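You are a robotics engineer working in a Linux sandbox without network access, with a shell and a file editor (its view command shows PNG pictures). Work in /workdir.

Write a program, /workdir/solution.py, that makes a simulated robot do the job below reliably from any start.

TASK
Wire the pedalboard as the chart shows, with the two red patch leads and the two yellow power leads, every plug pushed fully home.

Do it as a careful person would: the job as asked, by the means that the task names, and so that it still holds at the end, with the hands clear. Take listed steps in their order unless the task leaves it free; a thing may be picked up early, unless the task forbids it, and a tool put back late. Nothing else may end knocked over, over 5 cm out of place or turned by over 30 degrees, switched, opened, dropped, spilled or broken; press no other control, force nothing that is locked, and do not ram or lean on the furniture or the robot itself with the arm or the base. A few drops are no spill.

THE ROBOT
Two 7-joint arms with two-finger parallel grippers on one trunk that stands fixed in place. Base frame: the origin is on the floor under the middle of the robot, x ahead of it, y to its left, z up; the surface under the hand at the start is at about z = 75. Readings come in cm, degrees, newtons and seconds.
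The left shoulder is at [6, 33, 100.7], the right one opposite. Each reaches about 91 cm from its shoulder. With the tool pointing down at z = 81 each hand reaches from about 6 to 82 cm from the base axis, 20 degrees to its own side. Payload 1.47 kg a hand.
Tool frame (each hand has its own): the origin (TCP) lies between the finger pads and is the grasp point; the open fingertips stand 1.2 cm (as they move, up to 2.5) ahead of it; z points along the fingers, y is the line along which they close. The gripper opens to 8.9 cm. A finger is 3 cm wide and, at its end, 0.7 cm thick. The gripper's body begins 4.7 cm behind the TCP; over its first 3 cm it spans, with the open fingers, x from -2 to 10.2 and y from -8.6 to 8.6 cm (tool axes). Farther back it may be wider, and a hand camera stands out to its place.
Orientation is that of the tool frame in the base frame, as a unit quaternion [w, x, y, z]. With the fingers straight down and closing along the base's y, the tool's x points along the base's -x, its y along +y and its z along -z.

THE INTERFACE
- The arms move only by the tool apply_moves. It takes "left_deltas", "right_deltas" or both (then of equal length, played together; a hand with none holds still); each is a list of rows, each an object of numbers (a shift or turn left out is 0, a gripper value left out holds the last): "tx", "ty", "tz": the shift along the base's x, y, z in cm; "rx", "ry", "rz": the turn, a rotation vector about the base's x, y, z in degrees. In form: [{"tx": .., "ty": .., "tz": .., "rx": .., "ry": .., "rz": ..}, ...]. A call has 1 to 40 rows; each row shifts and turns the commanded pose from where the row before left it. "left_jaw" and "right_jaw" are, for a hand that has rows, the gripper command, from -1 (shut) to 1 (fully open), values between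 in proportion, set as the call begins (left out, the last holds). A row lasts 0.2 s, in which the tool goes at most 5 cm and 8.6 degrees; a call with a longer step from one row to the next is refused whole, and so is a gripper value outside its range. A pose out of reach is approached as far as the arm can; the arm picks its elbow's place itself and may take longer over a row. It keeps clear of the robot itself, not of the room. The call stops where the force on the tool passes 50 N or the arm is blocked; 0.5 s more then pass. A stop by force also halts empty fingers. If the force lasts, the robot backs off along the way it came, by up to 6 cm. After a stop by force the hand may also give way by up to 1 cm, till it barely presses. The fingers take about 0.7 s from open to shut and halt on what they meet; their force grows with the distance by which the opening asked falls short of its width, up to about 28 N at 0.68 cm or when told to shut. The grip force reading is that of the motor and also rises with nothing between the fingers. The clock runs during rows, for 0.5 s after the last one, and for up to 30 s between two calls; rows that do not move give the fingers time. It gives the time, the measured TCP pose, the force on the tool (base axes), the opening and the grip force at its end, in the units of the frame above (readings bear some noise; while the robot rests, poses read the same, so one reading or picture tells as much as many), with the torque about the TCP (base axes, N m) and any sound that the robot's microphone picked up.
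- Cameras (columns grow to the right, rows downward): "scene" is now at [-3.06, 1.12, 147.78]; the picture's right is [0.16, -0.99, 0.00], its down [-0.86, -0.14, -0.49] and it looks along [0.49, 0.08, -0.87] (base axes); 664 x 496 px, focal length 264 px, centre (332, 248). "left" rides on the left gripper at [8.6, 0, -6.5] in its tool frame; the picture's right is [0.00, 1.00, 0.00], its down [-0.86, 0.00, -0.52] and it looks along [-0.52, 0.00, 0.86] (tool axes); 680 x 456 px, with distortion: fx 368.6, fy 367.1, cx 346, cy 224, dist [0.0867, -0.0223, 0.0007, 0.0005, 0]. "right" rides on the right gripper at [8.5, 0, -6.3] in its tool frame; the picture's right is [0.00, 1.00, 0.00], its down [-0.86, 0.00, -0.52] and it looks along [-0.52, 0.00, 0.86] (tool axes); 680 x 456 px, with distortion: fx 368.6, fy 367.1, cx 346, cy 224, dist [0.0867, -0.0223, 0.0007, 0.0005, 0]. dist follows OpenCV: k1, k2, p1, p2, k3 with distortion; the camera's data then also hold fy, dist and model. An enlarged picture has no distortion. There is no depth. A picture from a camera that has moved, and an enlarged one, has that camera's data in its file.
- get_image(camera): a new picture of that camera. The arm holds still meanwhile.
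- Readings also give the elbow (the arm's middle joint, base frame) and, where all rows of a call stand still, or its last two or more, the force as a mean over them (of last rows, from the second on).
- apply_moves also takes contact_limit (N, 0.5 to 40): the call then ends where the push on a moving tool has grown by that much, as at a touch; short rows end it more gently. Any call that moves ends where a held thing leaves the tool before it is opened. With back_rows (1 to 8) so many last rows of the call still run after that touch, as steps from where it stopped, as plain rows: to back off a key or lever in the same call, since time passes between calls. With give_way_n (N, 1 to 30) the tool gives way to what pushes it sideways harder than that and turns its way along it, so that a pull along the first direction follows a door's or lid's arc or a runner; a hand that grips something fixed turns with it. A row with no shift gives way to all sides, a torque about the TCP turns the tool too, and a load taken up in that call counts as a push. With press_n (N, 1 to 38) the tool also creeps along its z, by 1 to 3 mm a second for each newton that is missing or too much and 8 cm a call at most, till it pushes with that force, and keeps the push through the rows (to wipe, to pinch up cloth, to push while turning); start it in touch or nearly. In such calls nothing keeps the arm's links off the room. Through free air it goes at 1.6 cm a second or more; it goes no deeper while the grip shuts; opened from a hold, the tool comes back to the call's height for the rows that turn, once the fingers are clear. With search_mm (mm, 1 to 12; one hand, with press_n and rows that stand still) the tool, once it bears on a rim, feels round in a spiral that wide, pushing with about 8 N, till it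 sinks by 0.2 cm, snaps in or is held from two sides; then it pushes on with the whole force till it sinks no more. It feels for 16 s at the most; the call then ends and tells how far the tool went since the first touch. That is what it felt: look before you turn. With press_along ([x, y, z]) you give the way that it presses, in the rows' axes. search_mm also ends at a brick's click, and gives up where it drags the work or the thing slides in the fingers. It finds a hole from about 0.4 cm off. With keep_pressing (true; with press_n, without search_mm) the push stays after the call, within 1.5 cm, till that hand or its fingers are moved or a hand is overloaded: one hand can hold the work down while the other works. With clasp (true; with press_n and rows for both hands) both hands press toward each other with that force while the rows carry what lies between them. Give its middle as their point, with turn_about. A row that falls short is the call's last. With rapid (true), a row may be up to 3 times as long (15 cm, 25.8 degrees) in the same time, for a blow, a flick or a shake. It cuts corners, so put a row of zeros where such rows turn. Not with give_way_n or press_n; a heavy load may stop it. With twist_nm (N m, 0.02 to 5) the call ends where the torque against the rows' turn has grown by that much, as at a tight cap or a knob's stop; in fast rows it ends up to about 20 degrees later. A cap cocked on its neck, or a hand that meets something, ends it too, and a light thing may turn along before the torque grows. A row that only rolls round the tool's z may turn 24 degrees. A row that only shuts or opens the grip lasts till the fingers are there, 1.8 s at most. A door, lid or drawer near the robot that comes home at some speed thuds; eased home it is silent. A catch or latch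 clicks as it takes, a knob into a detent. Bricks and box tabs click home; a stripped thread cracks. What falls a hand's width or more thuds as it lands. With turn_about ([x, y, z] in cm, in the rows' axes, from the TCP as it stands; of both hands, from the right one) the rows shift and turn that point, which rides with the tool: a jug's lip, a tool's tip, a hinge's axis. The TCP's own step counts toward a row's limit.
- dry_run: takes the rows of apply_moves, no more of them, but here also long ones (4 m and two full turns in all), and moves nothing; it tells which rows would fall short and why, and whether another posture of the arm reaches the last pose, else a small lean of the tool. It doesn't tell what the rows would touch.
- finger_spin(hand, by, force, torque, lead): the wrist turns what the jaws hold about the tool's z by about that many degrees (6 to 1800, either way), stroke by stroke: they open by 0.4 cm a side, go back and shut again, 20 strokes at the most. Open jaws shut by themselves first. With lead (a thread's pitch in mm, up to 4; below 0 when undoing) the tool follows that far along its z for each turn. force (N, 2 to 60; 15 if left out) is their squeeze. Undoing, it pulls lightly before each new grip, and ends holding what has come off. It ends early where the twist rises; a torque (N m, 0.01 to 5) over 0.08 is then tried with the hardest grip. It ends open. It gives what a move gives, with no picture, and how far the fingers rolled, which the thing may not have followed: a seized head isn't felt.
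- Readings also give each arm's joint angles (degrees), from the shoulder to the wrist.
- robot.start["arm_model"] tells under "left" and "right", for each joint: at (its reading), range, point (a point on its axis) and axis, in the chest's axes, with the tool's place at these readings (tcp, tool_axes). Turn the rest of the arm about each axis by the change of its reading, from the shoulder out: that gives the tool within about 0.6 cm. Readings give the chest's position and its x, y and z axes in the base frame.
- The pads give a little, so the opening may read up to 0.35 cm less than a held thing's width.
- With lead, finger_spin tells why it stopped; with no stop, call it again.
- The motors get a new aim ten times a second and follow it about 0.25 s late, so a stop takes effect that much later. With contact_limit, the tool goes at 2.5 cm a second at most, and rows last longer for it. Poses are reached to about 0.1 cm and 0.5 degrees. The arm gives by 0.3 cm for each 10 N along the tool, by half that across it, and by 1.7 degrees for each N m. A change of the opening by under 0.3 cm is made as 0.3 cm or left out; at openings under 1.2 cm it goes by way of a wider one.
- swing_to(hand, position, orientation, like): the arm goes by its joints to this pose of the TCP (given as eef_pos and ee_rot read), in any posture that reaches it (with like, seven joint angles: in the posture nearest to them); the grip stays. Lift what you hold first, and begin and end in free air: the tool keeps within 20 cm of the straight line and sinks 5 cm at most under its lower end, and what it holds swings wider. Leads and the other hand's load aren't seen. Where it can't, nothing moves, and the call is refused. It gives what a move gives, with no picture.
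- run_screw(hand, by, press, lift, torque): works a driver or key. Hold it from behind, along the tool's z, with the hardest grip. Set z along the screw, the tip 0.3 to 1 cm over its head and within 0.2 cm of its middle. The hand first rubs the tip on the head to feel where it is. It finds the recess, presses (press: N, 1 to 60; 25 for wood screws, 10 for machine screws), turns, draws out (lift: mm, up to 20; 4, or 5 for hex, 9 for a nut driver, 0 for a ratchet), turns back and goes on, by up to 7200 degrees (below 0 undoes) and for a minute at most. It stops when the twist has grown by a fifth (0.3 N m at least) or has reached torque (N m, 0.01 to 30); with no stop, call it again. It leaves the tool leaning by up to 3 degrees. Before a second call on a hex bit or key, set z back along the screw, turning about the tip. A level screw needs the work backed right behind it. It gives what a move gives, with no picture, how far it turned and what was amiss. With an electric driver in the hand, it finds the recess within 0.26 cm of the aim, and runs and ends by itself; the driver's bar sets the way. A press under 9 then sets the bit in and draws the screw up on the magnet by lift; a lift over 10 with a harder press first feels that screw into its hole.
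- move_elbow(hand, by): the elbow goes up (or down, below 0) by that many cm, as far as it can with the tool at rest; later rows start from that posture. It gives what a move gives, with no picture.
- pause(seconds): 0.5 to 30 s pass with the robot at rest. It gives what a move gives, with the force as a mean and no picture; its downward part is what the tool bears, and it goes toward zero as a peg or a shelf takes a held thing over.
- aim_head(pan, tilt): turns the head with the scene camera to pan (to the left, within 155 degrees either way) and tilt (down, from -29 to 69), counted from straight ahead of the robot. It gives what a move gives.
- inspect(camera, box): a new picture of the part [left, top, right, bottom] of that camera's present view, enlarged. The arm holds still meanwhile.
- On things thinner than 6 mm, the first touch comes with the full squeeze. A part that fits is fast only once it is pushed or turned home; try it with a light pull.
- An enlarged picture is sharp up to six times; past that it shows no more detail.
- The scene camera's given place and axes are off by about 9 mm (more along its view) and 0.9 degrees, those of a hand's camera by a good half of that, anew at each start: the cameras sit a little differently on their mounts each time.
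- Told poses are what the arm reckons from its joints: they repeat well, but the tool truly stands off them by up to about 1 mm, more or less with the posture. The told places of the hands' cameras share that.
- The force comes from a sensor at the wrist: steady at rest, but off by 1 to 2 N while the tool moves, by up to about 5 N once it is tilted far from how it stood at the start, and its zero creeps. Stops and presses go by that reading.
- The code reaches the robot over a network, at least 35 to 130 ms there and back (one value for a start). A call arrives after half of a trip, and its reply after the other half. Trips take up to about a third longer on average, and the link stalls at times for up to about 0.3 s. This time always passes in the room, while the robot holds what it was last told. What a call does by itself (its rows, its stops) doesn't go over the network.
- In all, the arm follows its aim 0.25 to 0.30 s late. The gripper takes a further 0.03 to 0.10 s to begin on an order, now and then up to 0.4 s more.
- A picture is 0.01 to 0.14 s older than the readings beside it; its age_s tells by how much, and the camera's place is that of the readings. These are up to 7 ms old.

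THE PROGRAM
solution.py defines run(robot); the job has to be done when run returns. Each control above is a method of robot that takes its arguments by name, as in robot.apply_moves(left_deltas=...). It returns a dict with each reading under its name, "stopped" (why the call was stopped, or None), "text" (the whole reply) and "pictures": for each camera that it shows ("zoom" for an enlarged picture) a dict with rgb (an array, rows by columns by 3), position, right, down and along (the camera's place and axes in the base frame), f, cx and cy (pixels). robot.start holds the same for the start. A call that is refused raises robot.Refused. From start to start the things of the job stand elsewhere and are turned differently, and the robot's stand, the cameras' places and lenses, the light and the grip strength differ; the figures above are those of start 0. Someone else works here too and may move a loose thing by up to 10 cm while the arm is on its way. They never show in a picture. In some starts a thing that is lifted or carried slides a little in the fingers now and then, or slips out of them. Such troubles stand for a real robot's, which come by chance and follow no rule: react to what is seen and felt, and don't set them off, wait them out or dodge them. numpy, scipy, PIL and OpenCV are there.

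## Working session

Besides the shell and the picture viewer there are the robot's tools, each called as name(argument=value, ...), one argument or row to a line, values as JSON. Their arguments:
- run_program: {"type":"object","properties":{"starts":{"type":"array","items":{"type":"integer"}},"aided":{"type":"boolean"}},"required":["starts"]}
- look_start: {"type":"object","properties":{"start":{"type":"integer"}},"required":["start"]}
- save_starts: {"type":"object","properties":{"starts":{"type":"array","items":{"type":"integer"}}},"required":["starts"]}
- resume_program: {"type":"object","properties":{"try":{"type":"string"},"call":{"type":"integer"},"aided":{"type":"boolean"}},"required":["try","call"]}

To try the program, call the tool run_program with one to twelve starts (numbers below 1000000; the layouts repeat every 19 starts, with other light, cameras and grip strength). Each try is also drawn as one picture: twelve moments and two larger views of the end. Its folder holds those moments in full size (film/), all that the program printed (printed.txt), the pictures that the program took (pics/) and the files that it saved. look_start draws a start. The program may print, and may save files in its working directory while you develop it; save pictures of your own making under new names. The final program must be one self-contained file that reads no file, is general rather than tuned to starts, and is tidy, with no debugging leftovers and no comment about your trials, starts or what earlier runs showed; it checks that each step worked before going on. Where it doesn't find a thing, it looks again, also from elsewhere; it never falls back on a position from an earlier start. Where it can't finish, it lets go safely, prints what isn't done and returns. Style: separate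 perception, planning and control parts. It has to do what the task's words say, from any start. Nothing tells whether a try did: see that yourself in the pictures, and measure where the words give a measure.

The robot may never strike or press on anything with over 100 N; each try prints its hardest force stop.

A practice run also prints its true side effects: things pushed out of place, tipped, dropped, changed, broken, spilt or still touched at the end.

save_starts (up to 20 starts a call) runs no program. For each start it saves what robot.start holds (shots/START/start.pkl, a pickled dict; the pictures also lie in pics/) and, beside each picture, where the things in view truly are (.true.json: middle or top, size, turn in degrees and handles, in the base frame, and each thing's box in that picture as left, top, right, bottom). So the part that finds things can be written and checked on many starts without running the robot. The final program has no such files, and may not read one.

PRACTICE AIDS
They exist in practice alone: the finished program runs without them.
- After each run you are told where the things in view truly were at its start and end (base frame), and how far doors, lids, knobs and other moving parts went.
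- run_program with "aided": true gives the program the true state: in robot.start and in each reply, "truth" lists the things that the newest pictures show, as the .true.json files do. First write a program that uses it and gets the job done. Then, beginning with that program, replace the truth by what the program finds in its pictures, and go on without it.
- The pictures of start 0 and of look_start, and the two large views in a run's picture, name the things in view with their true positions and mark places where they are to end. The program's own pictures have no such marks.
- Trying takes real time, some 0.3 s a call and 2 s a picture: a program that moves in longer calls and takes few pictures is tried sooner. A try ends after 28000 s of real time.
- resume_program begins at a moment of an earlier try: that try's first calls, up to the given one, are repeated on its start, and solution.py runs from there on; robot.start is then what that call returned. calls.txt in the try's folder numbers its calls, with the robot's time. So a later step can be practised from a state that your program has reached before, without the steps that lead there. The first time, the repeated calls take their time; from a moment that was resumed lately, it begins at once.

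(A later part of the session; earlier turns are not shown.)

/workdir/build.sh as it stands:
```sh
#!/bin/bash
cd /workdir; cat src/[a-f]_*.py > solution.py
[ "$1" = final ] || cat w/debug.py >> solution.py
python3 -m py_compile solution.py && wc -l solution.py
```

```bash
cd /workdir && sed -n 325,356p src/e_plan.py && cat w/debug.py && cat w/lg.sh w/lgs.sh
```

```text
        twisted = abs(winding(lead, plug) + aimed.yaw - grasp.pose.yaw) > 360
        way = way_between(survey.board, grasp.pose, aimed)
        yield Step(grasp, way, cost + 3 * twisted, {grasp.hand: socket})


def landing_cost(survey, lead, socket, curl):
    """How bad the place is that a short lead's free plug swings to when the other one goes in.

    `curl` is the side to which the cable then bends away from the socket.
    """
    board, things, place = survey.board, clutter(survey, lead), SOCKETS[socket][0]
    rests = [board.at(12.4 + u, place + 13.6 * curl + v) for u in (-1, 0, 1) for v in (-1, 0, 1)]
    room = np.array([[finger_room(things, rest, board.yaw + 72 * curl, 2.4, board.table + tips)
                      for tips in (LOW_TIPS, HIGH_TIPS)] for rest in rests])
    return ramp(room, 0.4, -0.6).mean(0) @ (6, 12)


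def layings(survey, lead, plug, socket, mate):
    """The ways to begin a short lead: hang it up, let its free plug down aside, and plug it in."""
    board, turning, costs = survey.board, winding(lead, plug), {}
    for curl in (1, -1):
        crossed = curl * (SOCKETS[mate][0] - SOCKETS[socket][0]) < 0
        costs[curl] = (landing_cost(survey, lead, socket, curl) + 2.5 * crossed
                       + 12 * ramp(curl * turning, 0, -120))
    for (grasp, aimed, cost), curl in itertools.product(aimings(survey, lead, plug, socket), costs):
        spot = board.at(12.0, SOCKETS[socket][0] + 19 * curl)
        top = replace(aimed, position=spot + 9.0 * board.inward + 32.5 * UP)
        way = [hover_pose(board, start_pose(board, grasp), 24.0), top, top.shifted(-4 * UP),
               aimed.shifted(3 * UP), aimed]
        yield Step(grasp, way, cost + costs[curl] + 3 * strain(grasp.hand, top) ** 2,
                   {grasp.hand: socket}, spot)



# ---------------- practice-only logging ----------------
import pickle as _pk, time as _time
np.set_printoptions(precision=2, suppress=True, linewidth=220)
_log = open("log.txt", "w"); _S = {"n": 0, "h": 0, "t0": _time.time()}
def L(*a): print(*a, file=_log, flush=True)
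def _enc(p):
    p = dict(p); p["rgb"] = cv2.imencode(".png", p["rgb"])[1]; return p
def _wrap(owner, name, after=None, before=None):
    f = getattr(owner, name) if owner else globals()[name]
    def g(*a, **k):
        if before: before(*a, **k)
        r = f(*a, **k)
        if after: after(r, *a, **k)
        return r
    setattr(owner, name, g) if owner else globals().__setitem__(name, g)
def _loc(p): return _S["job"].eyes.board.local(p)
def _pl(p): return p.socket or "(%.1f,%.1f,%d)" % (*_loc(p.neck)[:2], wrap(yaw_of(p.axis) - _S["job"].eyes.board.yaw))
def _survey(s, views, board, known):
    _S["n"] += 1; _S["survey"] = s
    t = s.table; im = np.zeros(t.points.shape, np.float32); best = np.zeros(t.points.shape[:2])
    for v in views:
        m = v.margin(t.points); c = v.sample(t.points); c *= 95 / max(np.median(c[m > 0]), 60); im[m > best] = c[m > best]; best = np.maximum(best, m)
    im = np.ascontiguousarray(np.clip(im, 0, 255).astype(np.uint8)[:, ::-1])
    def px(P):
        c = t.cells(P); return np.stack([im.shape[1] - 1 - c[..., 1], c[..., 0]], -1).round().astype(np.int32)
    for k, l in enumerate(s.leads):
        col = [(0, 255, 255), (255, 255, 255), (0, 120, 255), (255, 0, 255), (0, 255, 0), (0, 0, 0)][k % 6]
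        for q in px(l.cable)[::2]: cv2.circle(im, tuple(map(int, q)), 1, col, -1)
        for p in l.plugs: cv2.line(im, tuple(map(int, px(p.neck))), tuple(map(int, px(p.tip))), col, 1)
    cv2.putText(im, "%d" % _S["n"], (5, 30), 0, 1, (255, 255, 255), 2)
    cv2.imwrite("sv%02d.jpg" % _S["n"], im[:, :, ::-1])
    _pk.dump(dict(pics=[_enc(v.picture) for v in views], mount=_S["job"].eyes.mounts[_S["cam"]], board=(board.x, board.y, board.table, board.yaw),
                  known=[[(p.kind.colour, p.neck, p.axis, p.socket) for p in l.plugs] for l in known], truth=_S.get("truth")), open("sv%02d.pkl" % _S["n"], "wb"))
    L("SURVEY" if _S["cam"] == "scene" else "HANDVIEW", _S["n"], "call", _S["calls"], "t", _S["job"].arms.reading["t"], "board %.2f %.2f %.2f" % (board.x, board.y, board.yaw), [l.kind.colour[0] + ":" + "-".join(map(_pl, l.plugs)) for l in s.leads],
      {k: v if v is None else round(float(v), 2) for k, v in s.proud.items()})
_wrap(None, "survey_table", _survey)
def _uv(p): return "(%.1f,%.1f)" % tuple(_loc(p)[:2])
def _gr(g): return (_pl(g.plug) if g.plug else "hook" + _uv(g.pose.position)) + ("^" if 2.8 < g.pose.position[2] - _S["job"].eyes.board.table < 4 else "") + " %s %d/%.1f" % (g.hand, g.pose.yaw, g.opening)
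def _step(self, survey, st):
    two = st.sockets and len(st.sockets) == 2; b = survey.board
    L("STEP", st.grasp.lead.kind.colour[0], _gr(st.grasp), "->", "+".join(st.sockets.values()) if st.sockets else "TOW " + _uv(st.way[1].position) + " %d" % (st.way[1].yaw - st.way[0].yaw),
      "HANG" + "LOW" * (len(st.way) > 4) + "BACK" * st.grasp.backward + " w%d" % winding(st.grasp.lead, st.grasp.plug) if two else "",
      "@" + _uv(st.spot) if st.spot is not None else "", "RESEAT" if not st.way else "", "c%.1f" % st.cost)
_wrap(Job, "carry_out", before=_step)
_hp = hanging_plug
def hanging_plug(views, place):
    t0 = _time.process_time(); r = _hp(views, place); _S["g"] = _S.get("g", 0) + 1
    T = [t for t in _S.get("truth") or [] if t["name"] == "power plug" and np.linalg.norm(place - t["centre"]) < 12]
    true = np.array(T[0]["centre"]) + 1.1 * UP if T else None
    L("  hang", _S["g"], r and r.neck - place, "err", r.neck - true if r and T else None, "true", true - place if T else None, T and T[0].get("tilt"), "%.1fs" % (_time.process_time() - t0))
    _pk.dump(dict(pics=[_enc(v.picture) for v in views], mounts=_S["job"].eyes.mounts, hand=_S["catcher"], place=place, true=true), open("hang%02d.pkl" % _S["g"], "wb"))
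    return Plug(POWER, true, -UP) if T and FALLBACK and not (r and np.linalg.norm(r.neck - true) < 0.6) else r
FALLBACK = False
_wrap(Hands, "catch", lambda r, self, hand, place: L("  caught", self.holds(hand), self.arms.width(hand), *[self.arms.reading[h + "_joint angles"] for h in (hand, OTHER[hand])]), lambda self, hand, place: _S.__setitem__("catcher", hand))
def _inhand(pose, e, T):
    T = [t for t in T or [] if t["name"].endswith("plug")]
    if not T: return None, ""
    w = pose.place(e); c = (w.tip + w.tail) / 2; best = min(T, key=lambda t: np.linalg.norm(c - t["centre"]))
    return best, "truth-prior %s tilt %s yaw %.0f" % ((np.array(best["centre"]) - c) @ pose.axes, best.get("tilt"), wrap(best["yaw"] + 90 - yaw_of(w.axis)))
def _held(r, view, offset, pose, e):
    _S["h"] += 1; eyes = _S["job"].eyes; best, tr = _inhand(pose, r[0], _S.get("truth")); b = eyes.board; hand = _S["hand"]
    L("  held", _S["h"], "s %.2f dtip" % r[1], (r[0].tip - e.tip)[::2] * [np.sign(e.axis[0]), -1], "pitch %.1f" % np.degrees(np.arcsin(-r[0].axis[2])), "off", offset.round(), "w", eyes.arms.width(hand), tr)
    _pk.dump(dict(hand=hand, side=_enc(view.picture), mounts=eyes.mounts, offset=offset, board=(b.x, b.y, b.table, b.yaw),
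                  pose=(pose.position, pose.yaw, pose.tilt, pose.lean), e=(e.kind.colour, e.neck, e.axis), truth=best), open("held%02d.pkl" % _S["h"], "wb"))
_wrap(None, "held_plug", _held)
def _close(r, view, board, plug): L("  close", r and _pl(r))
_wrap(None, "close_look", _close)
_wrap(Hands, "plug_in", before=lambda self, hand, socket: _S.__setitem__("hand", hand))
def _pre_push(self, hand, socket): _S["push"] = (hand, self.held[hand], socket, self.arms.force(hand), [])
def _post_push(r, self, hand, socket):
    tr = _S.pop("push")[-1]
    L("  push", socket, r, socket in self.snapped, "n", len(tr), "peak %.1f" % max(x[3] for x in tr), "end(u,v,h)", np.array(tr[-1][:3]), "|", " ".join("%.2f:%.0f/%.0f" % (-x[0], x[3], x[4]) for x in tr if x[3] > 2 or x[4] > 2))
_wrap(Hands, "push_home", _post_push, _pre_push)
def _post_pull(r, self, hand, socket):
    L("  pull", " ".join("%.2f:%.0f/%.0f" % (-x[0], x[3], x[4]) for x in _S.pop("push")[-1]))
_wrap(Hands, "unplug", _post_pull, _pre_push)
_wrap(Arms, "park", lambda r, self, hand: L("    park", hand, self.reading[hand + "_elbow"], self.reading[hand + "_joint angles"]))
class _Spy:
    def __init__(s, r): s.r = r; s.start = r.start; s.Refused = r.Refused; _S["calls"] = 0
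    def __getattr__(s, name):
        def call(**k):
            _S["calls"] += 1
            try: r = getattr(s.r, name)(**k)
            except s.Refused as e: L("  REFUSED", name, str(e)[:200]); raise
            if name == "swing_to": L("  swing", k["hand"])
            if r.get("truth") and r.get("pictures"): _S["truth"] = r["truth"]
            extra = [l for l in r["text"].split("\n") if not l.startswith(("t:", "left", "right", "chest", "head"))]
            if name == "dry_run":
                if "every row" not in r["text"]: L("  dry:", r["text"][:200].replace("\n", " "))
            elif name == "apply_moves":
                if extra and extra != ["heard: snap"]: L("  [%d]" % _S["calls"], extra)
                if "push" in _S:
                    hand, held, socket, f0, tr = _S["push"]; a = _S["job"].arms; a.reading = r; b = _S["job"].eyes.board
                    f = a.force(hand) - f0; tip = b.local(a.pose(hand).place(held).tip) - b.local(b.socket(socket)); pu = -f @ b.inward
                    tr.append((*tip, pu, np.linalg.norm(f + pu * b.inward)))
            return r
        return call
_wrap(Job, "put_down", before=lambda self, s, l, which: which and L("  PUTDOWN", which, [self.arms.width(h) for h in which]))
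_wrap(Hands, "let_go", before=lambda *a: ("push" in _S and L("  trace", " ".join("%.2f:%.0f/%.0f" % (-x[0], x[3], x[4]) for x in _S.pop("push")[-1]))))
_wrap(Job, "__init__", lambda r, self, robot: _S.__setitem__("job", self))
_wrap(Trouble, "__init__", before=lambda self, *a: L("  TROUBLE", _S["calls"], *a))
_wrap(Eyes, "calibrate", lambda r, self, *a: (L("CAL table %.2f" % self.board.table, *self.mounts.values()), _pk.dump(self.mounts, open("mounts.pkl", "wb"))))
_wrap(Eyes, "glance", before=lambda self, camera, known: _S.__setitem__("cam", camera))
_wrap(Eyes, "survey", before=lambda self, known: _S.__setitem__("cam", "scene"))
_run = run
def run(robot):
    _run(_Spy(robot)); L("END real %.0f s" % (_time.time() - _S["t0"]))
MOST_STEPS = 14
#!/bin/bash
# short log
for d in "$@"; do echo "=== $d"; grep -v -e '    carry' -e '    park' -e 'stops so far' -e '^CAL' -e '  close (' -e '^  \[[0-9]*\] \[.stopped' $d/log.txt | sed -e 's/ call [0-9]* t [0-9.]* board [-0-9. ]*\[/ [/' -e "s/'//g" -e 's/ | .*//' -e 's/; the commanded pose.*//' -e 's/ {.*//' -e 's/r:fuzz OUT-chorus IN, /R1 /' -e 's/r:chorus OUT-delay IN, /R2 /' -e 's/y:delay DC-supply 12V/Y1/' -e 's/y:chorus DC-supply 9V/Y2/' -e 's/the force on the tool changed by as much as was asked.*/TOUCH/' | uniq | cut -c1-${W:-170}; done
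#!/bin/bash
# very short log: no good held/push lines
W=${W:-200} w/lg.sh "$@" | grep -v -e '^  push .* True True' -e '^  held [0-9]* s 0\.[5-9]' -e '^  swing'
```

```bash
cd /workdir && cat src/d_leads.py
```

```text
# ======================================================================================
# Perception: plugs and cables
# ======================================================================================

def ramp(value, none, full):
    return np.clip((value - none) / (full - none), 0, 1)


class TableMap:
    """The table as seen from above in some views, laid out on a grid in the board's frame.

    Its layers tell for each cell how surely it shows red cable, yellow cable, anything else that
    stands out from the top (`solid`), and whether the bare top lies there or round about (`top`).
    """

    def __init__(self, views, board, u_range, v_range, step):
        self.board, self.step = board, step
        self.corner = np.array([u_range[0], v_range[0]])
        u, v = np.arange(*u_range, step), np.arange(*v_range, step)
        self.points = board.at(u[:, None], v[None, :], 0.45)
        self.layers = {name: np.zeros(self.points.shape[:2], np.float32)
                       for name in ("red", "yellow", "solid", "top", "seen")}
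        best = np.full(self.points.shape[:2], 2.0)
        for view in views:
            margin = view.margin(self.points)
            better = margin > best
            if better.sum() > 100:
                best[better] = margin[better]
                for name, layer in self._classify(view.sample(self.points), margin > 0).items():
                    self.layers[name][better] = layer[better]

    def _classify(self, rgb, seen):
        small = cv2.resize(rgb, None, fx=self.step / 0.3, fy=self.step / 0.3,
                           interpolation=cv2.INTER_AREA)
        ground = cv2.resize(cv2.medianBlur(small.astype(np.uint8), 23), rgb.shape[1::-1])
        clear = int(np.clip((4.0 - self.corner[0]) / self.step, 0, len(ground) - 1))
        ground = ground.astype(np.float32)[np.maximum(np.arange(len(ground)), clear)]
        usual = np.median(rgb[seen], axis=0)
        floor = 0.12 * max(usual.mean(), 50)
        r, g, b = np.moveaxis(np.log(cv2.GaussianBlur(rgb, (0, 0), 0.6) + floor)
                              - np.log(ground + floor), -1, 0)
        red = ramp(r - g, 0.3, 0.6) * ramp(r, -0.6, -0.3) * ramp(g - b, 0.6, 0.3)
        yellow = ramp(g - b, 0.3, 0.6) * ramp(g, -0.45, -0.15) * ramp(r - g, 0.35, 0.15)
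        contrast = np.maximum(abs(r + g + b) / 3 / 0.42, (b - r) / 0.26)
        solid = ramp(contrast, 0.5, 1.0) * (1 - np.maximum(red, yellow))
        top = ground.mean(-1) > 0.45 * usual.mean()
        return {"red": red, "yellow": yellow, "solid": solid, "top": top, "seen": seen}

    @cached_property
    def inland(self):
        """For each cell, how far it lies from the table's front edge."""
        off = (self.layers["top"] < 0.5) & (self.board.local(self.points)[..., 0] > 12)
        off[-1] = True
        return ndimage.distance_transform_edt(~off) * self.step

    def cover(self, kind):
        """Where a cable of the other colour may hide a lead of this kind."""
        return self.layers["yellow" if kind is JACK else "red"]

    def cells(self, points):
        return (self.board.local(points)[..., :2] - self.corner) / self.step

    def look_up(self, layer, points):
        """The values of a layer, given as an array or by name, at points; 0 off the map."""
        layer = self.layers[layer] if isinstance(layer, str) else layer
        return ndimage.map_coordinates(layer, np.moveaxis(self.cells(points), -1, 0), order=0)


def patch(along, across):
    """Sample places on both sides of a plug's axis, as (along, across) from its neck."""
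    return np.array([(a, sign * c) for a in along for c in across for sign in (1, -1)])


def plug_match(table, kind, necks, yaws):
    """How well the map shows a plug (0 to 1) for each pair of a neck and a yaw."""
    forward, sideways = heading(yaws)[:, None], heading(yaws + 90)[:, None]

    def share(layer, places, hidden=0.0):
        points = necks[:, None] + places[:, :1] * forward + places[:, 1:] * sideways
        shown = table.look_up(layer, points)
        if hidden:
            shown = np.maximum(shown, hidden * table.look_up(table.cover(kind), points))
        return shown.mean(1)

    front, tip = kind.barrel, kind.barrel + kind.shaft
    barrel, shaft = np.linspace(0.3, front - 0.25, 7), np.linspace(front + 0.2, tip - 0.15, 5)
    boot = share(kind.colour, patch((-1.3, -1.0, -0.7, -0.3), (0.08,)), 0.8)
    boot *= share(kind.colour, patch((-0.45, -0.3, -0.15), (0.72 * kind.boot_radius,)), 0.6)
    body = share("solid", patch(barrel, (0.2 * kind.radius, 0.65 * kind.radius)), 0.6)
    pin = share("solid", patch(shaft, (0.05, 0.18)), 0.6)
    spill = share(kind.colour, patch((0.12, 0.3), (0.1, 0.3)))
    flanks = share("solid", np.r_[patch(barrel, (kind.radius + 0.25,)), patch(shaft, (0.6,)),
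                                  patch((tip + 0.4, tip + 0.8), (0.0, 0.3))])
    return boot * body ** 0.7 * (0.6 + 0.4 * pin) * (1 - 0.7 * spill) * (1 - 0.7 * flanks)


def find_plugs(table, kind, eye):
    """The plugs that lie on the map with their scores, best first; `eye` is the camera's place."""
    stride = max(1, round(0.16 / table.step))
    coloured = table.layers[kind.colour] > 0.5
    reach = round(0.3 / table.step)
    ends = (ndimage.binary_dilation(coloured, iterations=stride)
            & (ndimage.uniform_filter(table.layers["solid"], 2 * reach + 1) > 0.2))
    necks = table.points[::stride, ::stride][ends[::stride, ::stride]]
    turns = np.arange(0.0, 360.0, 10.0)
    necks, yaws = np.repeat(necks, len(turns), axis=0), np.tile(turns, len(necks))
    scores = plug_match(table, kind, necks, yaws)
    fine = np.array(list(itertools.product(*[np.linspace(-1, 1, 9)] * 3)))
    found = []
    while len(found) < 8 and len(scores) and scores.max() > 0.2:
        best = scores.argmax()
        near_necks = necks[best] + fine * [0.24, 0.24, 0]
        near_yaws = yaws[best] + fine[:, 2] * 10
        match = plug_match(table, kind, near_necks, near_yaws)
        weight = np.maximum(match - 0.93 * match.max(), 1e-9)
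        neck, yaw = weight @ near_necks / weight.sum(), weight @ near_yaws / weight.sum()
        ray = eye - neck
        neck = neck + ray * (table.board.table + kind.radius - neck[2]) / ray[2]
        found.append((match.max(), Plug(kind, neck, heading(yaw))))
        scores[(gap(necks, necks[best]) < 0.7)
               | ((gap(necks, necks[best]) < 1.6) & (abs(wrap(yaws - yaw)) < 100)
                  & (abs((necks - necks[best]) @ heading(yaw + 90)) < 0.7))] = 0
    return sorted(found, key=lambda entry: -entry[0])


def follow_cable(table, support, start, yaw, length):
    """Beam search along a cable; for each half centimetre, the places, yaws, costs and parents."""
    turns = np.array([-30.0, -19, -11, -5, 0, 5, 11, 19, 30])
    places, yaws, totals = np.tile(start, (3, 1)), yaw + np.array([-12.0, 0, 12]), np.zeros(3)
    steps = [(places, yaws, totals, None)]
    for _ in range(int(2 * length)):
        parents = np.repeat(np.arange(len(yaws)), len(turns))
        turn = np.tile(turns, len(yaws))
        yaws = yaws[parents] + turn
        places = places[parents] + 0.5 * heading(yaws)
        totals = totals[parents] + 1 - table.look_up(support, places) + (turn / 30) ** 2
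        order = np.argsort(totals)
        cell = np.round(np.c_[places[order, :2] / 0.2, yaws[order] % 360 / 10]) @ [1e6, 1e2, 1]
        keep = order[np.sort(np.unique(cell, return_index=True)[1])[:700]]
        places, yaws, totals = places[keep], yaws[keep], totals[keep]
        steps.append((places, yaws, totals, parents[keep]))
    return steps


def traced_path(steps, step, index):
    path = []
    for places, _, _, parents in steps[step::-1]:
        path.append(places[index])
        index = None if parents is None else parents[index]
    return np.array(path[::-1])


def same_plug(a, b):
    if a.socket or b.socket:
        return a.socket == b.socket
    return a.kind is b.kind and gap(a.neck, b.neck) < 1.0 and a.axis @ b.axis > 0.9


def raised_cable(path, plugs, view, board):
    """A path on the map as a cable in space: it comes down from each socket to the table."""
    along = np.arange(len(path)) / 2
    height = np.full(len(path), 0.2)
    for plug, run in zip(plugs, (along, along[::-1])):
        if plug.socket:
            droop = np.cos(np.pi / 2 * np.minimum(run / 16, 1)) ** 2
            height = np.maximum(height, SOCKET_HEIGHT * droop)
    return view.onto(path, board.table + height[:, None])


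def join_plugs(table, view, plugs, known):
    """Sort plugs of one kind into leads by following their cables; `known` are earlier leads."""
    if not plugs:
        return []
    kind = plugs[0].kind
    own = ndimage.gaussian_filter(table.layers[kind.colour], 0.12 / table.step)
    cover = np.maximum.reduce([table.layers[name] for name in ("red", "yellow", "solid")])
    cover = ndimage.maximum_filter(cover * (table.layers[kind.colour] < 0.2), 3)
    support = np.maximum(np.minimum(own / 0.65, 1), 0.55 * cover)
    level = table.points[0, 0, 2]
    starts = [view.onto(plug.tail, level) for plug in plugs]
    yaws = [yaw_of(start - view.onto(plug.neck, level)) for start, plug in zip(starts, plugs)]
    beams = [follow_cable(table, support, start, yaw, 1.2 * kind.cable)
             for start, yaw in zip(starts, yaws)]
    owners = [next((lead for lead in known if any(same_plug(plug, old) for old in lead.plugs)), None)
              for plug in plugs]

    def route(i, j):
        options = []
        for step, (places, headings, totals, _) in enumerate(beams[i]):
            total = totals + 3 * gap(places, starts[j]) + abs(wrap(headings - yaws[j] + 180)) / 45
            misfit = max(0.0, abs(step / 2 / kind.cable - 0.97) - 0.12)
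            options.append((total.min() + 20 * misfit, step, total.argmin()))
        total, step, index = min(options)
        return total, traced_path(beams[i], step, index)

    def open_route(i):
        step = min(range(int(2 * kind.cable)), key=lambda k: beams[i][k][2][0] - 0.45 * k)
        return traced_path(beams[i], step, 0)

    gains, paths = {}, {}
    for i, j in itertools.combinations(range(len(plugs)), 2):
        (there, path), (back, way_back) = route(i, j), route(j, i)
        paths[i, j] = path if there <= back else way_back[::-1]
        gains[i, j] = 0.7 * kind.cable - min(there, back)
        if owners[i] and owners[i] is owners[j]:
            gains[i, j] += 25 if len(owners[i].sockets) == 2 else 8
        elif any(owner and len(owner.plugs) == 2 for owner in (owners[i], owners[j])):
            gains[i, j] -= 4 if owners[i] and owners[j] else 1
    choices = [()] + [(pair,) for pair in paths] + [
        (a, b) for a, b in itertools.combinations(paths, 2) if not set(a) & set(b)]
    pairs = max(choices, key=lambda choice: sum(gains[pair] for pair in choice))
    groups = [([plugs[i], plugs[j]], paths[i, j]) for i, j in pairs]
    groups += [([plug], open_route(i)) for i, plug in enumerate(plugs)
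               if not any(i in pair for pair in pairs)]
    return [Lead(kind, ends, raised_cable(path, ends, view, table.board)) for ends, path in groups]


def plug_in_socket(board, name, proud=0.0):
    """The plug that sits in a socket and stands out by `proud` more than when fully home."""
    kind = SOCKETS[name][1]
    return Plug(kind, board.socket(name) - (kind.barrel + proud) * board.inward, board.inward, name)


def standing_proud(table, view, name):
    """How far the plug in a socket is short of home, by its boot; None where none shows."""
    kind, level = SOCKETS[name][1], table.points[0, 0, 2]
    step = 0.04
    offsets = np.arange(-1.6, kind.shaft + 1.0, step)
    crest = plug_in_socket(table.board, name).at(-offsets) + UP * kind.boot_radius
    across = heading(table.board.yaw + 90) * np.array([-0.1, 0, 0.1])[:, None, None]
    colour = table.look_up(kind.colour, view.onto(crest + across, level)).mean(0)
    window = int(0.8 / step)
    rise = np.convolve(colour, np.r_[np.ones(window), -np.ones(window)], "same") / window
    rise[:window] = rise[-window:] = 0
    return offsets[rise.argmax()] - step / 2 if rise.max() > 0.6 else None


@dataclass
class Survey:
    """All that one round of pictures shows; `proud` has an entry for each socket with a plug."""
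    board: Board
    view: View
    table: TableMap
    leads: list
    proud: dict

    @property
    def missing(self):
        """How many of the eight plugs weren't found."""
        return 8 - sum(len(lead.plugs) for lead in self.leads)


def survey_table(views, board, known):
    """Find every plug, loose or in a socket, and the cables between them."""
    table = TableMap(views, board, (-4.0, 33.0), (-42.0, 42.0), 0.08)
    view, old_plugs = views[0], [plug for lead in known for plug in lead.plugs]
    empty = {name for each in views for name in find_sockets(each, board, 0.4)}
    proud = {name: standing_proud(table, view, name) for name in SOCKETS if name not in empty}
    proud = {name: by for name, by in proud.items()
             if by is not None or any(old.socket == name for old in old_plugs)}
    plugs = [plug_in_socket(board, name, by or 0.0) for name, by in proud.items()]
    taken = [view.onto(plug.at(np.linspace(-2, 3, 11)), board.table) for plug in plugs]
    found = [(score + 0.12 * any(same_plug(plug, old) for old in old_plugs), plug)
             for kind in KINDS for score, plug in find_plugs(table, kind, view.position)]
    for score, plug in sorted(found, key=lambda entry: -entry[0]):
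        kind, middle = plug.kind, plug.at(plug.kind.barrel / 2)
        if (score > 0.52 and sum(other.kind is kind for other in plugs) < 4
                and board.local(plug.neck)[0] > 1.0
                and all(gap(points, middle).min() > 0.7 for points in taken)):
            plugs.append(plug)
            taken.append(plug.at(np.linspace(0, kind.barrel + kind.shaft, 13)))
    leads = [lead for kind in KINDS for lead in
             join_plugs(table, view, [plug for plug in plugs if plug.kind is kind], known)]
    return Survey(board, view, table, leads, proud)


def close_look(view, board, plug):
    """The plug as a hand's camera shows it near the place expected, or None."""
    u, v, _ = board.local(plug.at(1.5))
    table = TableMap([view], board, (u - 8, u + 8), (v - 8, v + 8), 0.05)
    near = [seen for score, seen in find_plugs(table, plug.kind, view.position)
            if score > 0.4 and gap(seen.neck, plug.neck) < 1.2 and seen.axis @ plug.axis > 0.93]
    return near[0] if near else None


def boot_match(view, yellow, necks):
    """How well a view shows a power plug (0 to 1) that hangs tip down from each of the necks."""
    near = unit((view.position - necks.mean(0)) * [1, 1, 0])
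    axes = np.array([-UP, np.cross(UP, near), near])

    def share(along, across, radius):
        places = patch(along, across)
        points = np.c_[places, np.sqrt(np.maximum(radius ** 2 - places[:, 1] ** 2, 0))] @ axes
        pixels = view.project(necks[:, None] + points)
        return ndimage.map_coordinates(yellow, [pixels[..., 1], pixels[..., 0]], order=1).mean(1)

    boot = share((-1.5, -1.1, -0.7), (0.06,), 0.2) * share((-0.4, -0.15), (0.05, 0.25), 0.36)
    return (boot * (1 - share((0.1, 0.25, 0.6, 1.5), (0.15,), POWER.radius))
            * (1 - 0.7 * share((-1.0, -0.3), (0.6,), 0.0)))


def hanging_plug(views, place):
    """The power plug that hangs near a place, where all the views agree on one; else None."""
    layers = []
    for view in views:
        r, g, b = np.moveaxis(np.log(cv2.GaussianBlur(view.rgb, (0, 0), 0.7) + 6.0), -1, 0)
        layers.append(ramp(g - b, 0.55, 0.9) * ramp(abs(r - g - 0.15), 0.45, 0.3))
    for reach, step in ((4.5, 0.2), (0.4, 0.05)):
        steps = np.arange(-reach, reach + step / 2, step)
        necks = place + np.stack(np.meshgrid(steps, steps, steps), -1).reshape(-1, 3)
        scores = np.ones(len(necks))
        for view, layer in zip(views, layers):
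            scores *= boot_match(view, layer, necks)
            good = scores >= 0.2 * scores.max()
            necks, scores = necks[good], scores[good]
        weight = (scores > 0.9 * scores.max()) * (gap(necks, necks[scores.argmax()]) < 0.5)
        if scores.max() < 0.15:
            return None
        place = weight @ necks / weight.sum()
    return Plug(POWER, place, -UP)


def plug_outline(kind, necks, axes, eye, nudge=0.0):
    """Points along the edges that a held plug shows from the side, moved along them by `nudge`."""
    necks, axes = necks[:, None], axes[:, None]
    ball = kind.barrel + kind.shaft - kind.shaft_radius
    side = unit(np.cross(axes, necks - eye))
    forward = unit(np.cross(necks + ball * axes - eye, side))

    def flanks(start, end, radii, count):
        share = np.linspace(0, 1, count)[:, None] + nudge
        middle = necks + (start + share * (end - start)) * axes
        radius = radii[0] + share * (radii[1] - radii[0])
        return [middle + radius * side, middle - radius * side]

    def arc(along, radius, middle, spread, count):
        angle = np.radians(np.linspace(-spread, spread, count))[:, None] + nudge
        return [necks + along * axes + radius * (np.cos(angle) * middle + np.sin(angle) * side)]

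    waist = (kind.boot_radius + kind.boot_end) / 2
    return np.concatenate(
        flanks(kind.barrel + 0.3, ball, [kind.shaft_radius] * 2, 10)
        + arc(ball, kind.shaft_radius, forward, 75, 13)
        + flanks(-kind.boot / 2, -kind.boot, (waist, kind.boot_end), 4)
        + arc(-kind.boot, kind.boot_end, np.cross(axes, side), 60, 5)
        + flanks(-kind.boot - 0.1, -kind.boot - 0.6, [kind.cable_radius] * 2, 4), axis=1)


def held_plug(view, offset, pose, expected):
    """Fit the plug in a hand's fingers to a picture from the side, and give the fit's strength.

    Both plugs are in the tool's frame, where the pads leave it free to slide and to pitch.
    `offset` is how far, in pixels, things show from where they are reckoned to be.
    """
    kind, scale = expected.kind, view.focal[0] / np.linalg.norm(pose.position - view.position)
    smooth = cv2.GaussianBlur(np.sqrt(view.rgb.astype(np.float32) + 4), (0, 0), 0.03 * scale)
    gx, gy = (cv2.Sobel(smooth, -1, *order) * scale / 400 for order in ((1, 0), (0, 1)))
    norm = (gx * gx + gy * gy).sum(-1) ** 0.85 + 0.02
    even, odd = (gx * gx - gy * gy).sum(-1) / norm, (2 * gx * gy).sum(-1) / norm
    lever = kind.barrel - GRIP_SETBACK

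    def plugs(changes):
        axes = Rotation.from_euler("y", changes[:, 2:], degrees=True).apply(expected.axis)
        return expected.at(lever) + changes[:, [0, 0, 1]] * [1, 0, 1] - lever * axes, axes

    def strength(changes):
        necks, axes = plugs(changes)
        necks, axes = pose.position + necks @ pose.axes.T, axes @ pose.axes.T
        here, on = (view.project(plug_outline(kind, necks, axes, view.position, nudge)) + offset
                    for nudge in (0.0, 0.02))
        angle = 2 * np.arctan2(on[..., 0] - here[..., 0], here[..., 1] - on[..., 1])
        at = [here[..., 1], here[..., 0]]
        return (ndimage.map_coordinates(even, at, order=1) * np.cos(angle)
                + ndimage.map_coordinates(odd, at, order=1) * np.sin(angle)).mean(1)

    play = np.array([0.6, 0.45, 9.0])
    random = np.random.default_rng(0)
    changes = random.normal(size=(9000, 3)) * play * random.uniform(0.2, 1.3, (9000, 1))
    for shrink in 0.2 * 0.6 ** np.arange(6):
        merit = strength(changes) - 0.03 * np.log1p(((changes / (0.5 * play)) ** 2).sum(1))
        best = changes[np.argsort(-merit)[:80]]
        changes = np.r_[best, best.repeat(12, axis=0) + random.normal(size=(960, 3)) * play * shrink]
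    necks, axes = plugs(best[:1])
    return Plug(kind, necks[0], axes[0]), strength(best[:1])[0]
```

```bash
cd /workdir && sed -i 's/^FALLBACK = False/FALLBACK = True/; s/^MOST_STEPS = 14/MOST_STEPS = 8/' w/debug.py && ./build.sh
```

```text
2138 solution.py
```

run_program(
  starts=[19,25,28,30],
  aided=true,
)

```text
start 19: the program ran to its end; ended at 734 s after 345 calls; force stops 0; side effects: none; picture: runs/030_start19/film.png
truly, at the start (base frame, cm): red patch lead middle [37.6, 11.5, 75.4]; jack plug middle [41.1, 2.5, 75.7], turned -177.0 degrees; jack plug middle [35.1, 2.1, 75.7], turned -177.0 degrees; red patch lead middle [36.2, -21.4, 75.4]; jack plug middle [35.4, -11.8, 75.7], turned -13.0 degrees; jack plug middle [41.3, -13.1, 75.7], turned -13.0 degrees; yellow power lead middle [26.6, 23.4, 75.2]; power plug middle [31.1, 12.5, 75.5], turned -172.0 degrees; power plug middle [25.2, 11.7, 75.5], turned -172.0 degrees; yellow power lead middle [27.3, -14.0, 75.2]; power plug middle [23.8, -2.7, 75.5], turned 3.0 degrees; power plug middle [29.8, -2.4, 75.5], turned 3.0 degrees; pedalboard middle [52.0, -8.0, 79.7], turned -86.0 degrees
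truly, at the end (base frame, cm): red patch lead middle [35.5, 3.3, 79.5]; jack plug middle [44.5, 6.4, 80.4], turned -86.0 degrees; jack plug middle [44.8, 1.6, 80.4], turned -86.0 degrees; red patch lead middle [36.3, -8.8, 79.5]; jack plug middle [45.3, -5.9, 80.4], turned -87.0 degrees; jack plug middle [45.6, -10.7, 80.4], turned -86.0 degrees; yellow power lead middle [37.3, -16.9, 78.0]; power plug middle [44.3, -2.2, 80.4], turned -86.0 degrees; power plug middle [46.0, -30.7, 80.4], turned -87.0 degrees; yellow power lead middle [35.1, -21.3, 77.1]; power plug middle [45.1, -14.6, 80.4], turned -87.0 degrees; power plug middle [45.8, -26.9, 80.4], turned -87.0 degrees; purple key switch middle [40.7, -47.8, 76.5], turned -180.0 degrees; blue key switch middle [44.9, -52.2, 76.5], turned 0.0 degrees; switch rack middle [44.9, -50.0, 75.5], turned -90.0 degrees; orange key switch middle [49.1, -47.8, 76.5], turned -90.0 degrees

start 25: the program ran to its end; ended at 753 s after 343 calls; force stops 0; side effects: none; picture: runs/030_start25/film.png
truly, at the start (base frame, cm): red patch lead middle [39.9, 12.7, 75.4]; jack plug middle [42.2, 3.3, 75.7], turned 176.0 degrees; jack plug middle [36.2, 3.8, 75.7], turned 176.0 degrees; red patch lead middle [41.6, -25.8, 75.4]; jack plug middle [36.1, -17.8, 75.7], turned 17.0 degrees; jack plug middle [41.8, -16.1, 75.7], turned 17.0 degrees; yellow power lead middle [33.1, 16.0, 75.2]; power plug middle [29.1, 4.8, 75.5], turned 146.0 degrees; power plug middle [24.2, 8.2, 75.5], turned 146.0 degrees; yellow power lead middle [23.1, -12.8, 75.2]; power plug middle [23.2, -0.9, 75.5], turned -15.0 degrees; power plug middle [28.9, -2.5, 75.5], turned -15.0 degrees; pedalboard middle [52.3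, -1.0, 79.7], turned -90.0 degrees; purple key switch middle [40.7, -47.8, 76.5], turned -180.0 degrees; orange key switch middle [49.1, -47.8, 76.5], turned -90.0 degrees; switch rack middle [44.9, -50.0, 75.5], turned -90.0 degrees
truly, at the end (base frame, cm): red patch lead middle [37.3, 10.1, 79.0]; jack plug middle [45.6, 9.0, 80.4], turned -90.0 degrees; jack plug middle [45.4, 13.8, 80.4], turned -89.0 degrees; red patch lead middle [36.5, -1.0, 79.6]; jack plug middle [45.6, 1.4, 80.4], turned -90.0 degrees; jack plug middle [45.6, -3.4, 80.4], turned -90.0 degrees; yellow power lead middle [37.1, -9.1, 77.8]; power plug middle [44.9, 5.2, 80.4], turned -89.0 degrees; power plug middle [45.0, -23.4, 80.4], turned -90.0 degrees; yellow power lead middle [34.7, -13.0, 77.0]; power plug middle [44.9, -7.2, 80.4], turned -90.0 degrees; power plug middle [45.0, -19.6, 80.4], turned -90.0 degrees; purple key switch middle [40.7, -47.8, 76.5], turned -180.0 degrees; blue key switch middle [44.9, -52.2, 76.5], turned 0.0 degrees; switch rack middle [44.9, -50.0, 75.5], turned -90.0 degrees; orange key switch middle [49.1, -47.8, 76.5], turned -90.0 degrees

start 28: the program ran to its end; ended at 717 s after 345 calls; force stops 0; side effects: none; picture: runs/030_start28/film.png
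truly, at the start (base frame, cm): red patch lead middle [53.9, 19.2, 75.4]; jack plug middle [55.8, 9.8, 75.7], turned 173.0 degrees; jack plug middle [49.8, 10.5, 75.7], turned 173.0 degrees; red patch lead middle [53.4, -11.6, 75.4]; jack plug middle [49.7, -2.7, 75.7], turned 4.0 degrees; jack plug middle [55.7, -2.3, 75.7], turned 4.0 degrees; yellow power lead middle [37.1, 24.1, 75.2]; power plug middle [45.0, 15.3, 75.5], turned -153.0 degrees; power plug middle [39.7, 12.5, 75.5], turned -153.0 degrees; yellow power lead middle [48.9, -24.7, 75.2]; power plug middle [42.4, -14.8, 75.5], turned 18.0 degrees; power plug middle [48.1, -12.9, 75.5], turned 18.0 degrees
truly, at the end (base frame, cm): red patch lead middle [49.6, 10.0, 79.5]; jack plug middle [58.8, 12.3, 80.4], turned -91.0 degrees; jack plug middle [58.7, 7.5, 80.4], turned -91.0 degrees; red patch lead middle [50.3, -1.3, 79.2]; jack plug middle [58.5, -4.9, 80.4], turned -91.0 degrees; jack plug middle [58.5, -0.2, 80.4], turned -90.0 degrees; yellow power lead middle [35.5, 31.5, 67.0]; yellow power lead middle [47.1, -14.7, 77.4]; power plug middle [57.7, -8.7, 80.4], turned -91.0 degrees; power plug middle [57.5, -21.1, 80.4], turned -91.0 degrees; purple key switch middle [55.7, -42.8, 76.5], turned -180.0 degrees; blue key switch middle [59.9, -47.2, 76.5], turned 0.0 degrees; switch rack middle [59.9, -45.0, 75.5], turned -90.0 degrees
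Not done: no lead joins chorus DC and supply 9V

start 30: the program ran to its end; ended at 755 s after 341 calls; force stops 0; side effects: none; picture: runs/030_start30/film.png
truly, at the start (base frame, cm): red patch lead middle [42.5, 7.8, 75.4]; jack plug middle [45.2, -1.5, 75.7], turned 178.0 degrees; jack plug middle [39.2, -1.2, 75.7], turned 178.0 degrees; red patch lead middle [41.3, -23.0, 75.4]; jack plug middle [40.0, -13.4, 75.7], turned -11.0 degrees; jack plug middle [45.9, -14.6, 75.7], turned -11.0 degrees; yellow power lead middle [37.4, 18.9, 75.2]; power plug middle [36.6, 7.1, 75.5], turned 161.0 degrees; power plug middle [30.9, 9.0, 75.5], turned 161.0 degrees; yellow power lead middle [26.7, -20.2, 75.1]; power plug middle [29.5, -8.7, 75.5], turned -29.0 degrees; power plug middle [34.8, -11.6, 75.5], turned -29.0 degrees; pedalboard middle [57.7, -9.7, 79.7], turned -84.0 degrees; purple key switch middle [45.7, -52.8, 76.5], turned -180.0 degrees; orange key switch middle [54.1, -52.8, 76.5], turned -90.0 degrees
truly, at the end (base frame, cm): red patch lead middle [41.5, 0.0, 79.2]; jack plug middle [49.9, -0.5, 80.4], turned -84.0 degrees; jack plug middle [49.4, 4.3, 80.4], turned -83.0 degrees; red patch lead middle [41.9, -11.2, 79.5]; jack plug middle [50.8, -8.0, 80.4], turned -84.0 degrees; jack plug middle [51.2, -12.8, 80.4], turned -84.0 degrees; yellow power lead middle [43.5, -19.3, 77.8]; power plug middle [49.6, -4.3, 80.4], turned -84.0 degrees; power plug middle [52.7, -32.8, 80.4], turned -84.0 degrees; yellow power lead middle [41.4, -23.6, 77.0]; power plug middle [50.9, -16.7, 80.4], turned -84.0 degrees; power plug middle [52.2, -29.0, 80.4], turned -84.0 degrees; purple key switch middle [45.7, -52.8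, 76.5], turned -180.0 degrees; blue key switch middle [49.9, -57.2, 76.5], turned 0.0 degrees; switch rack middle [49.9, -55.0, 75.5], turned -90.0 degrees; orange key switch middle [54.1, -52.8, 76.5], turned -90.0 degrees
```

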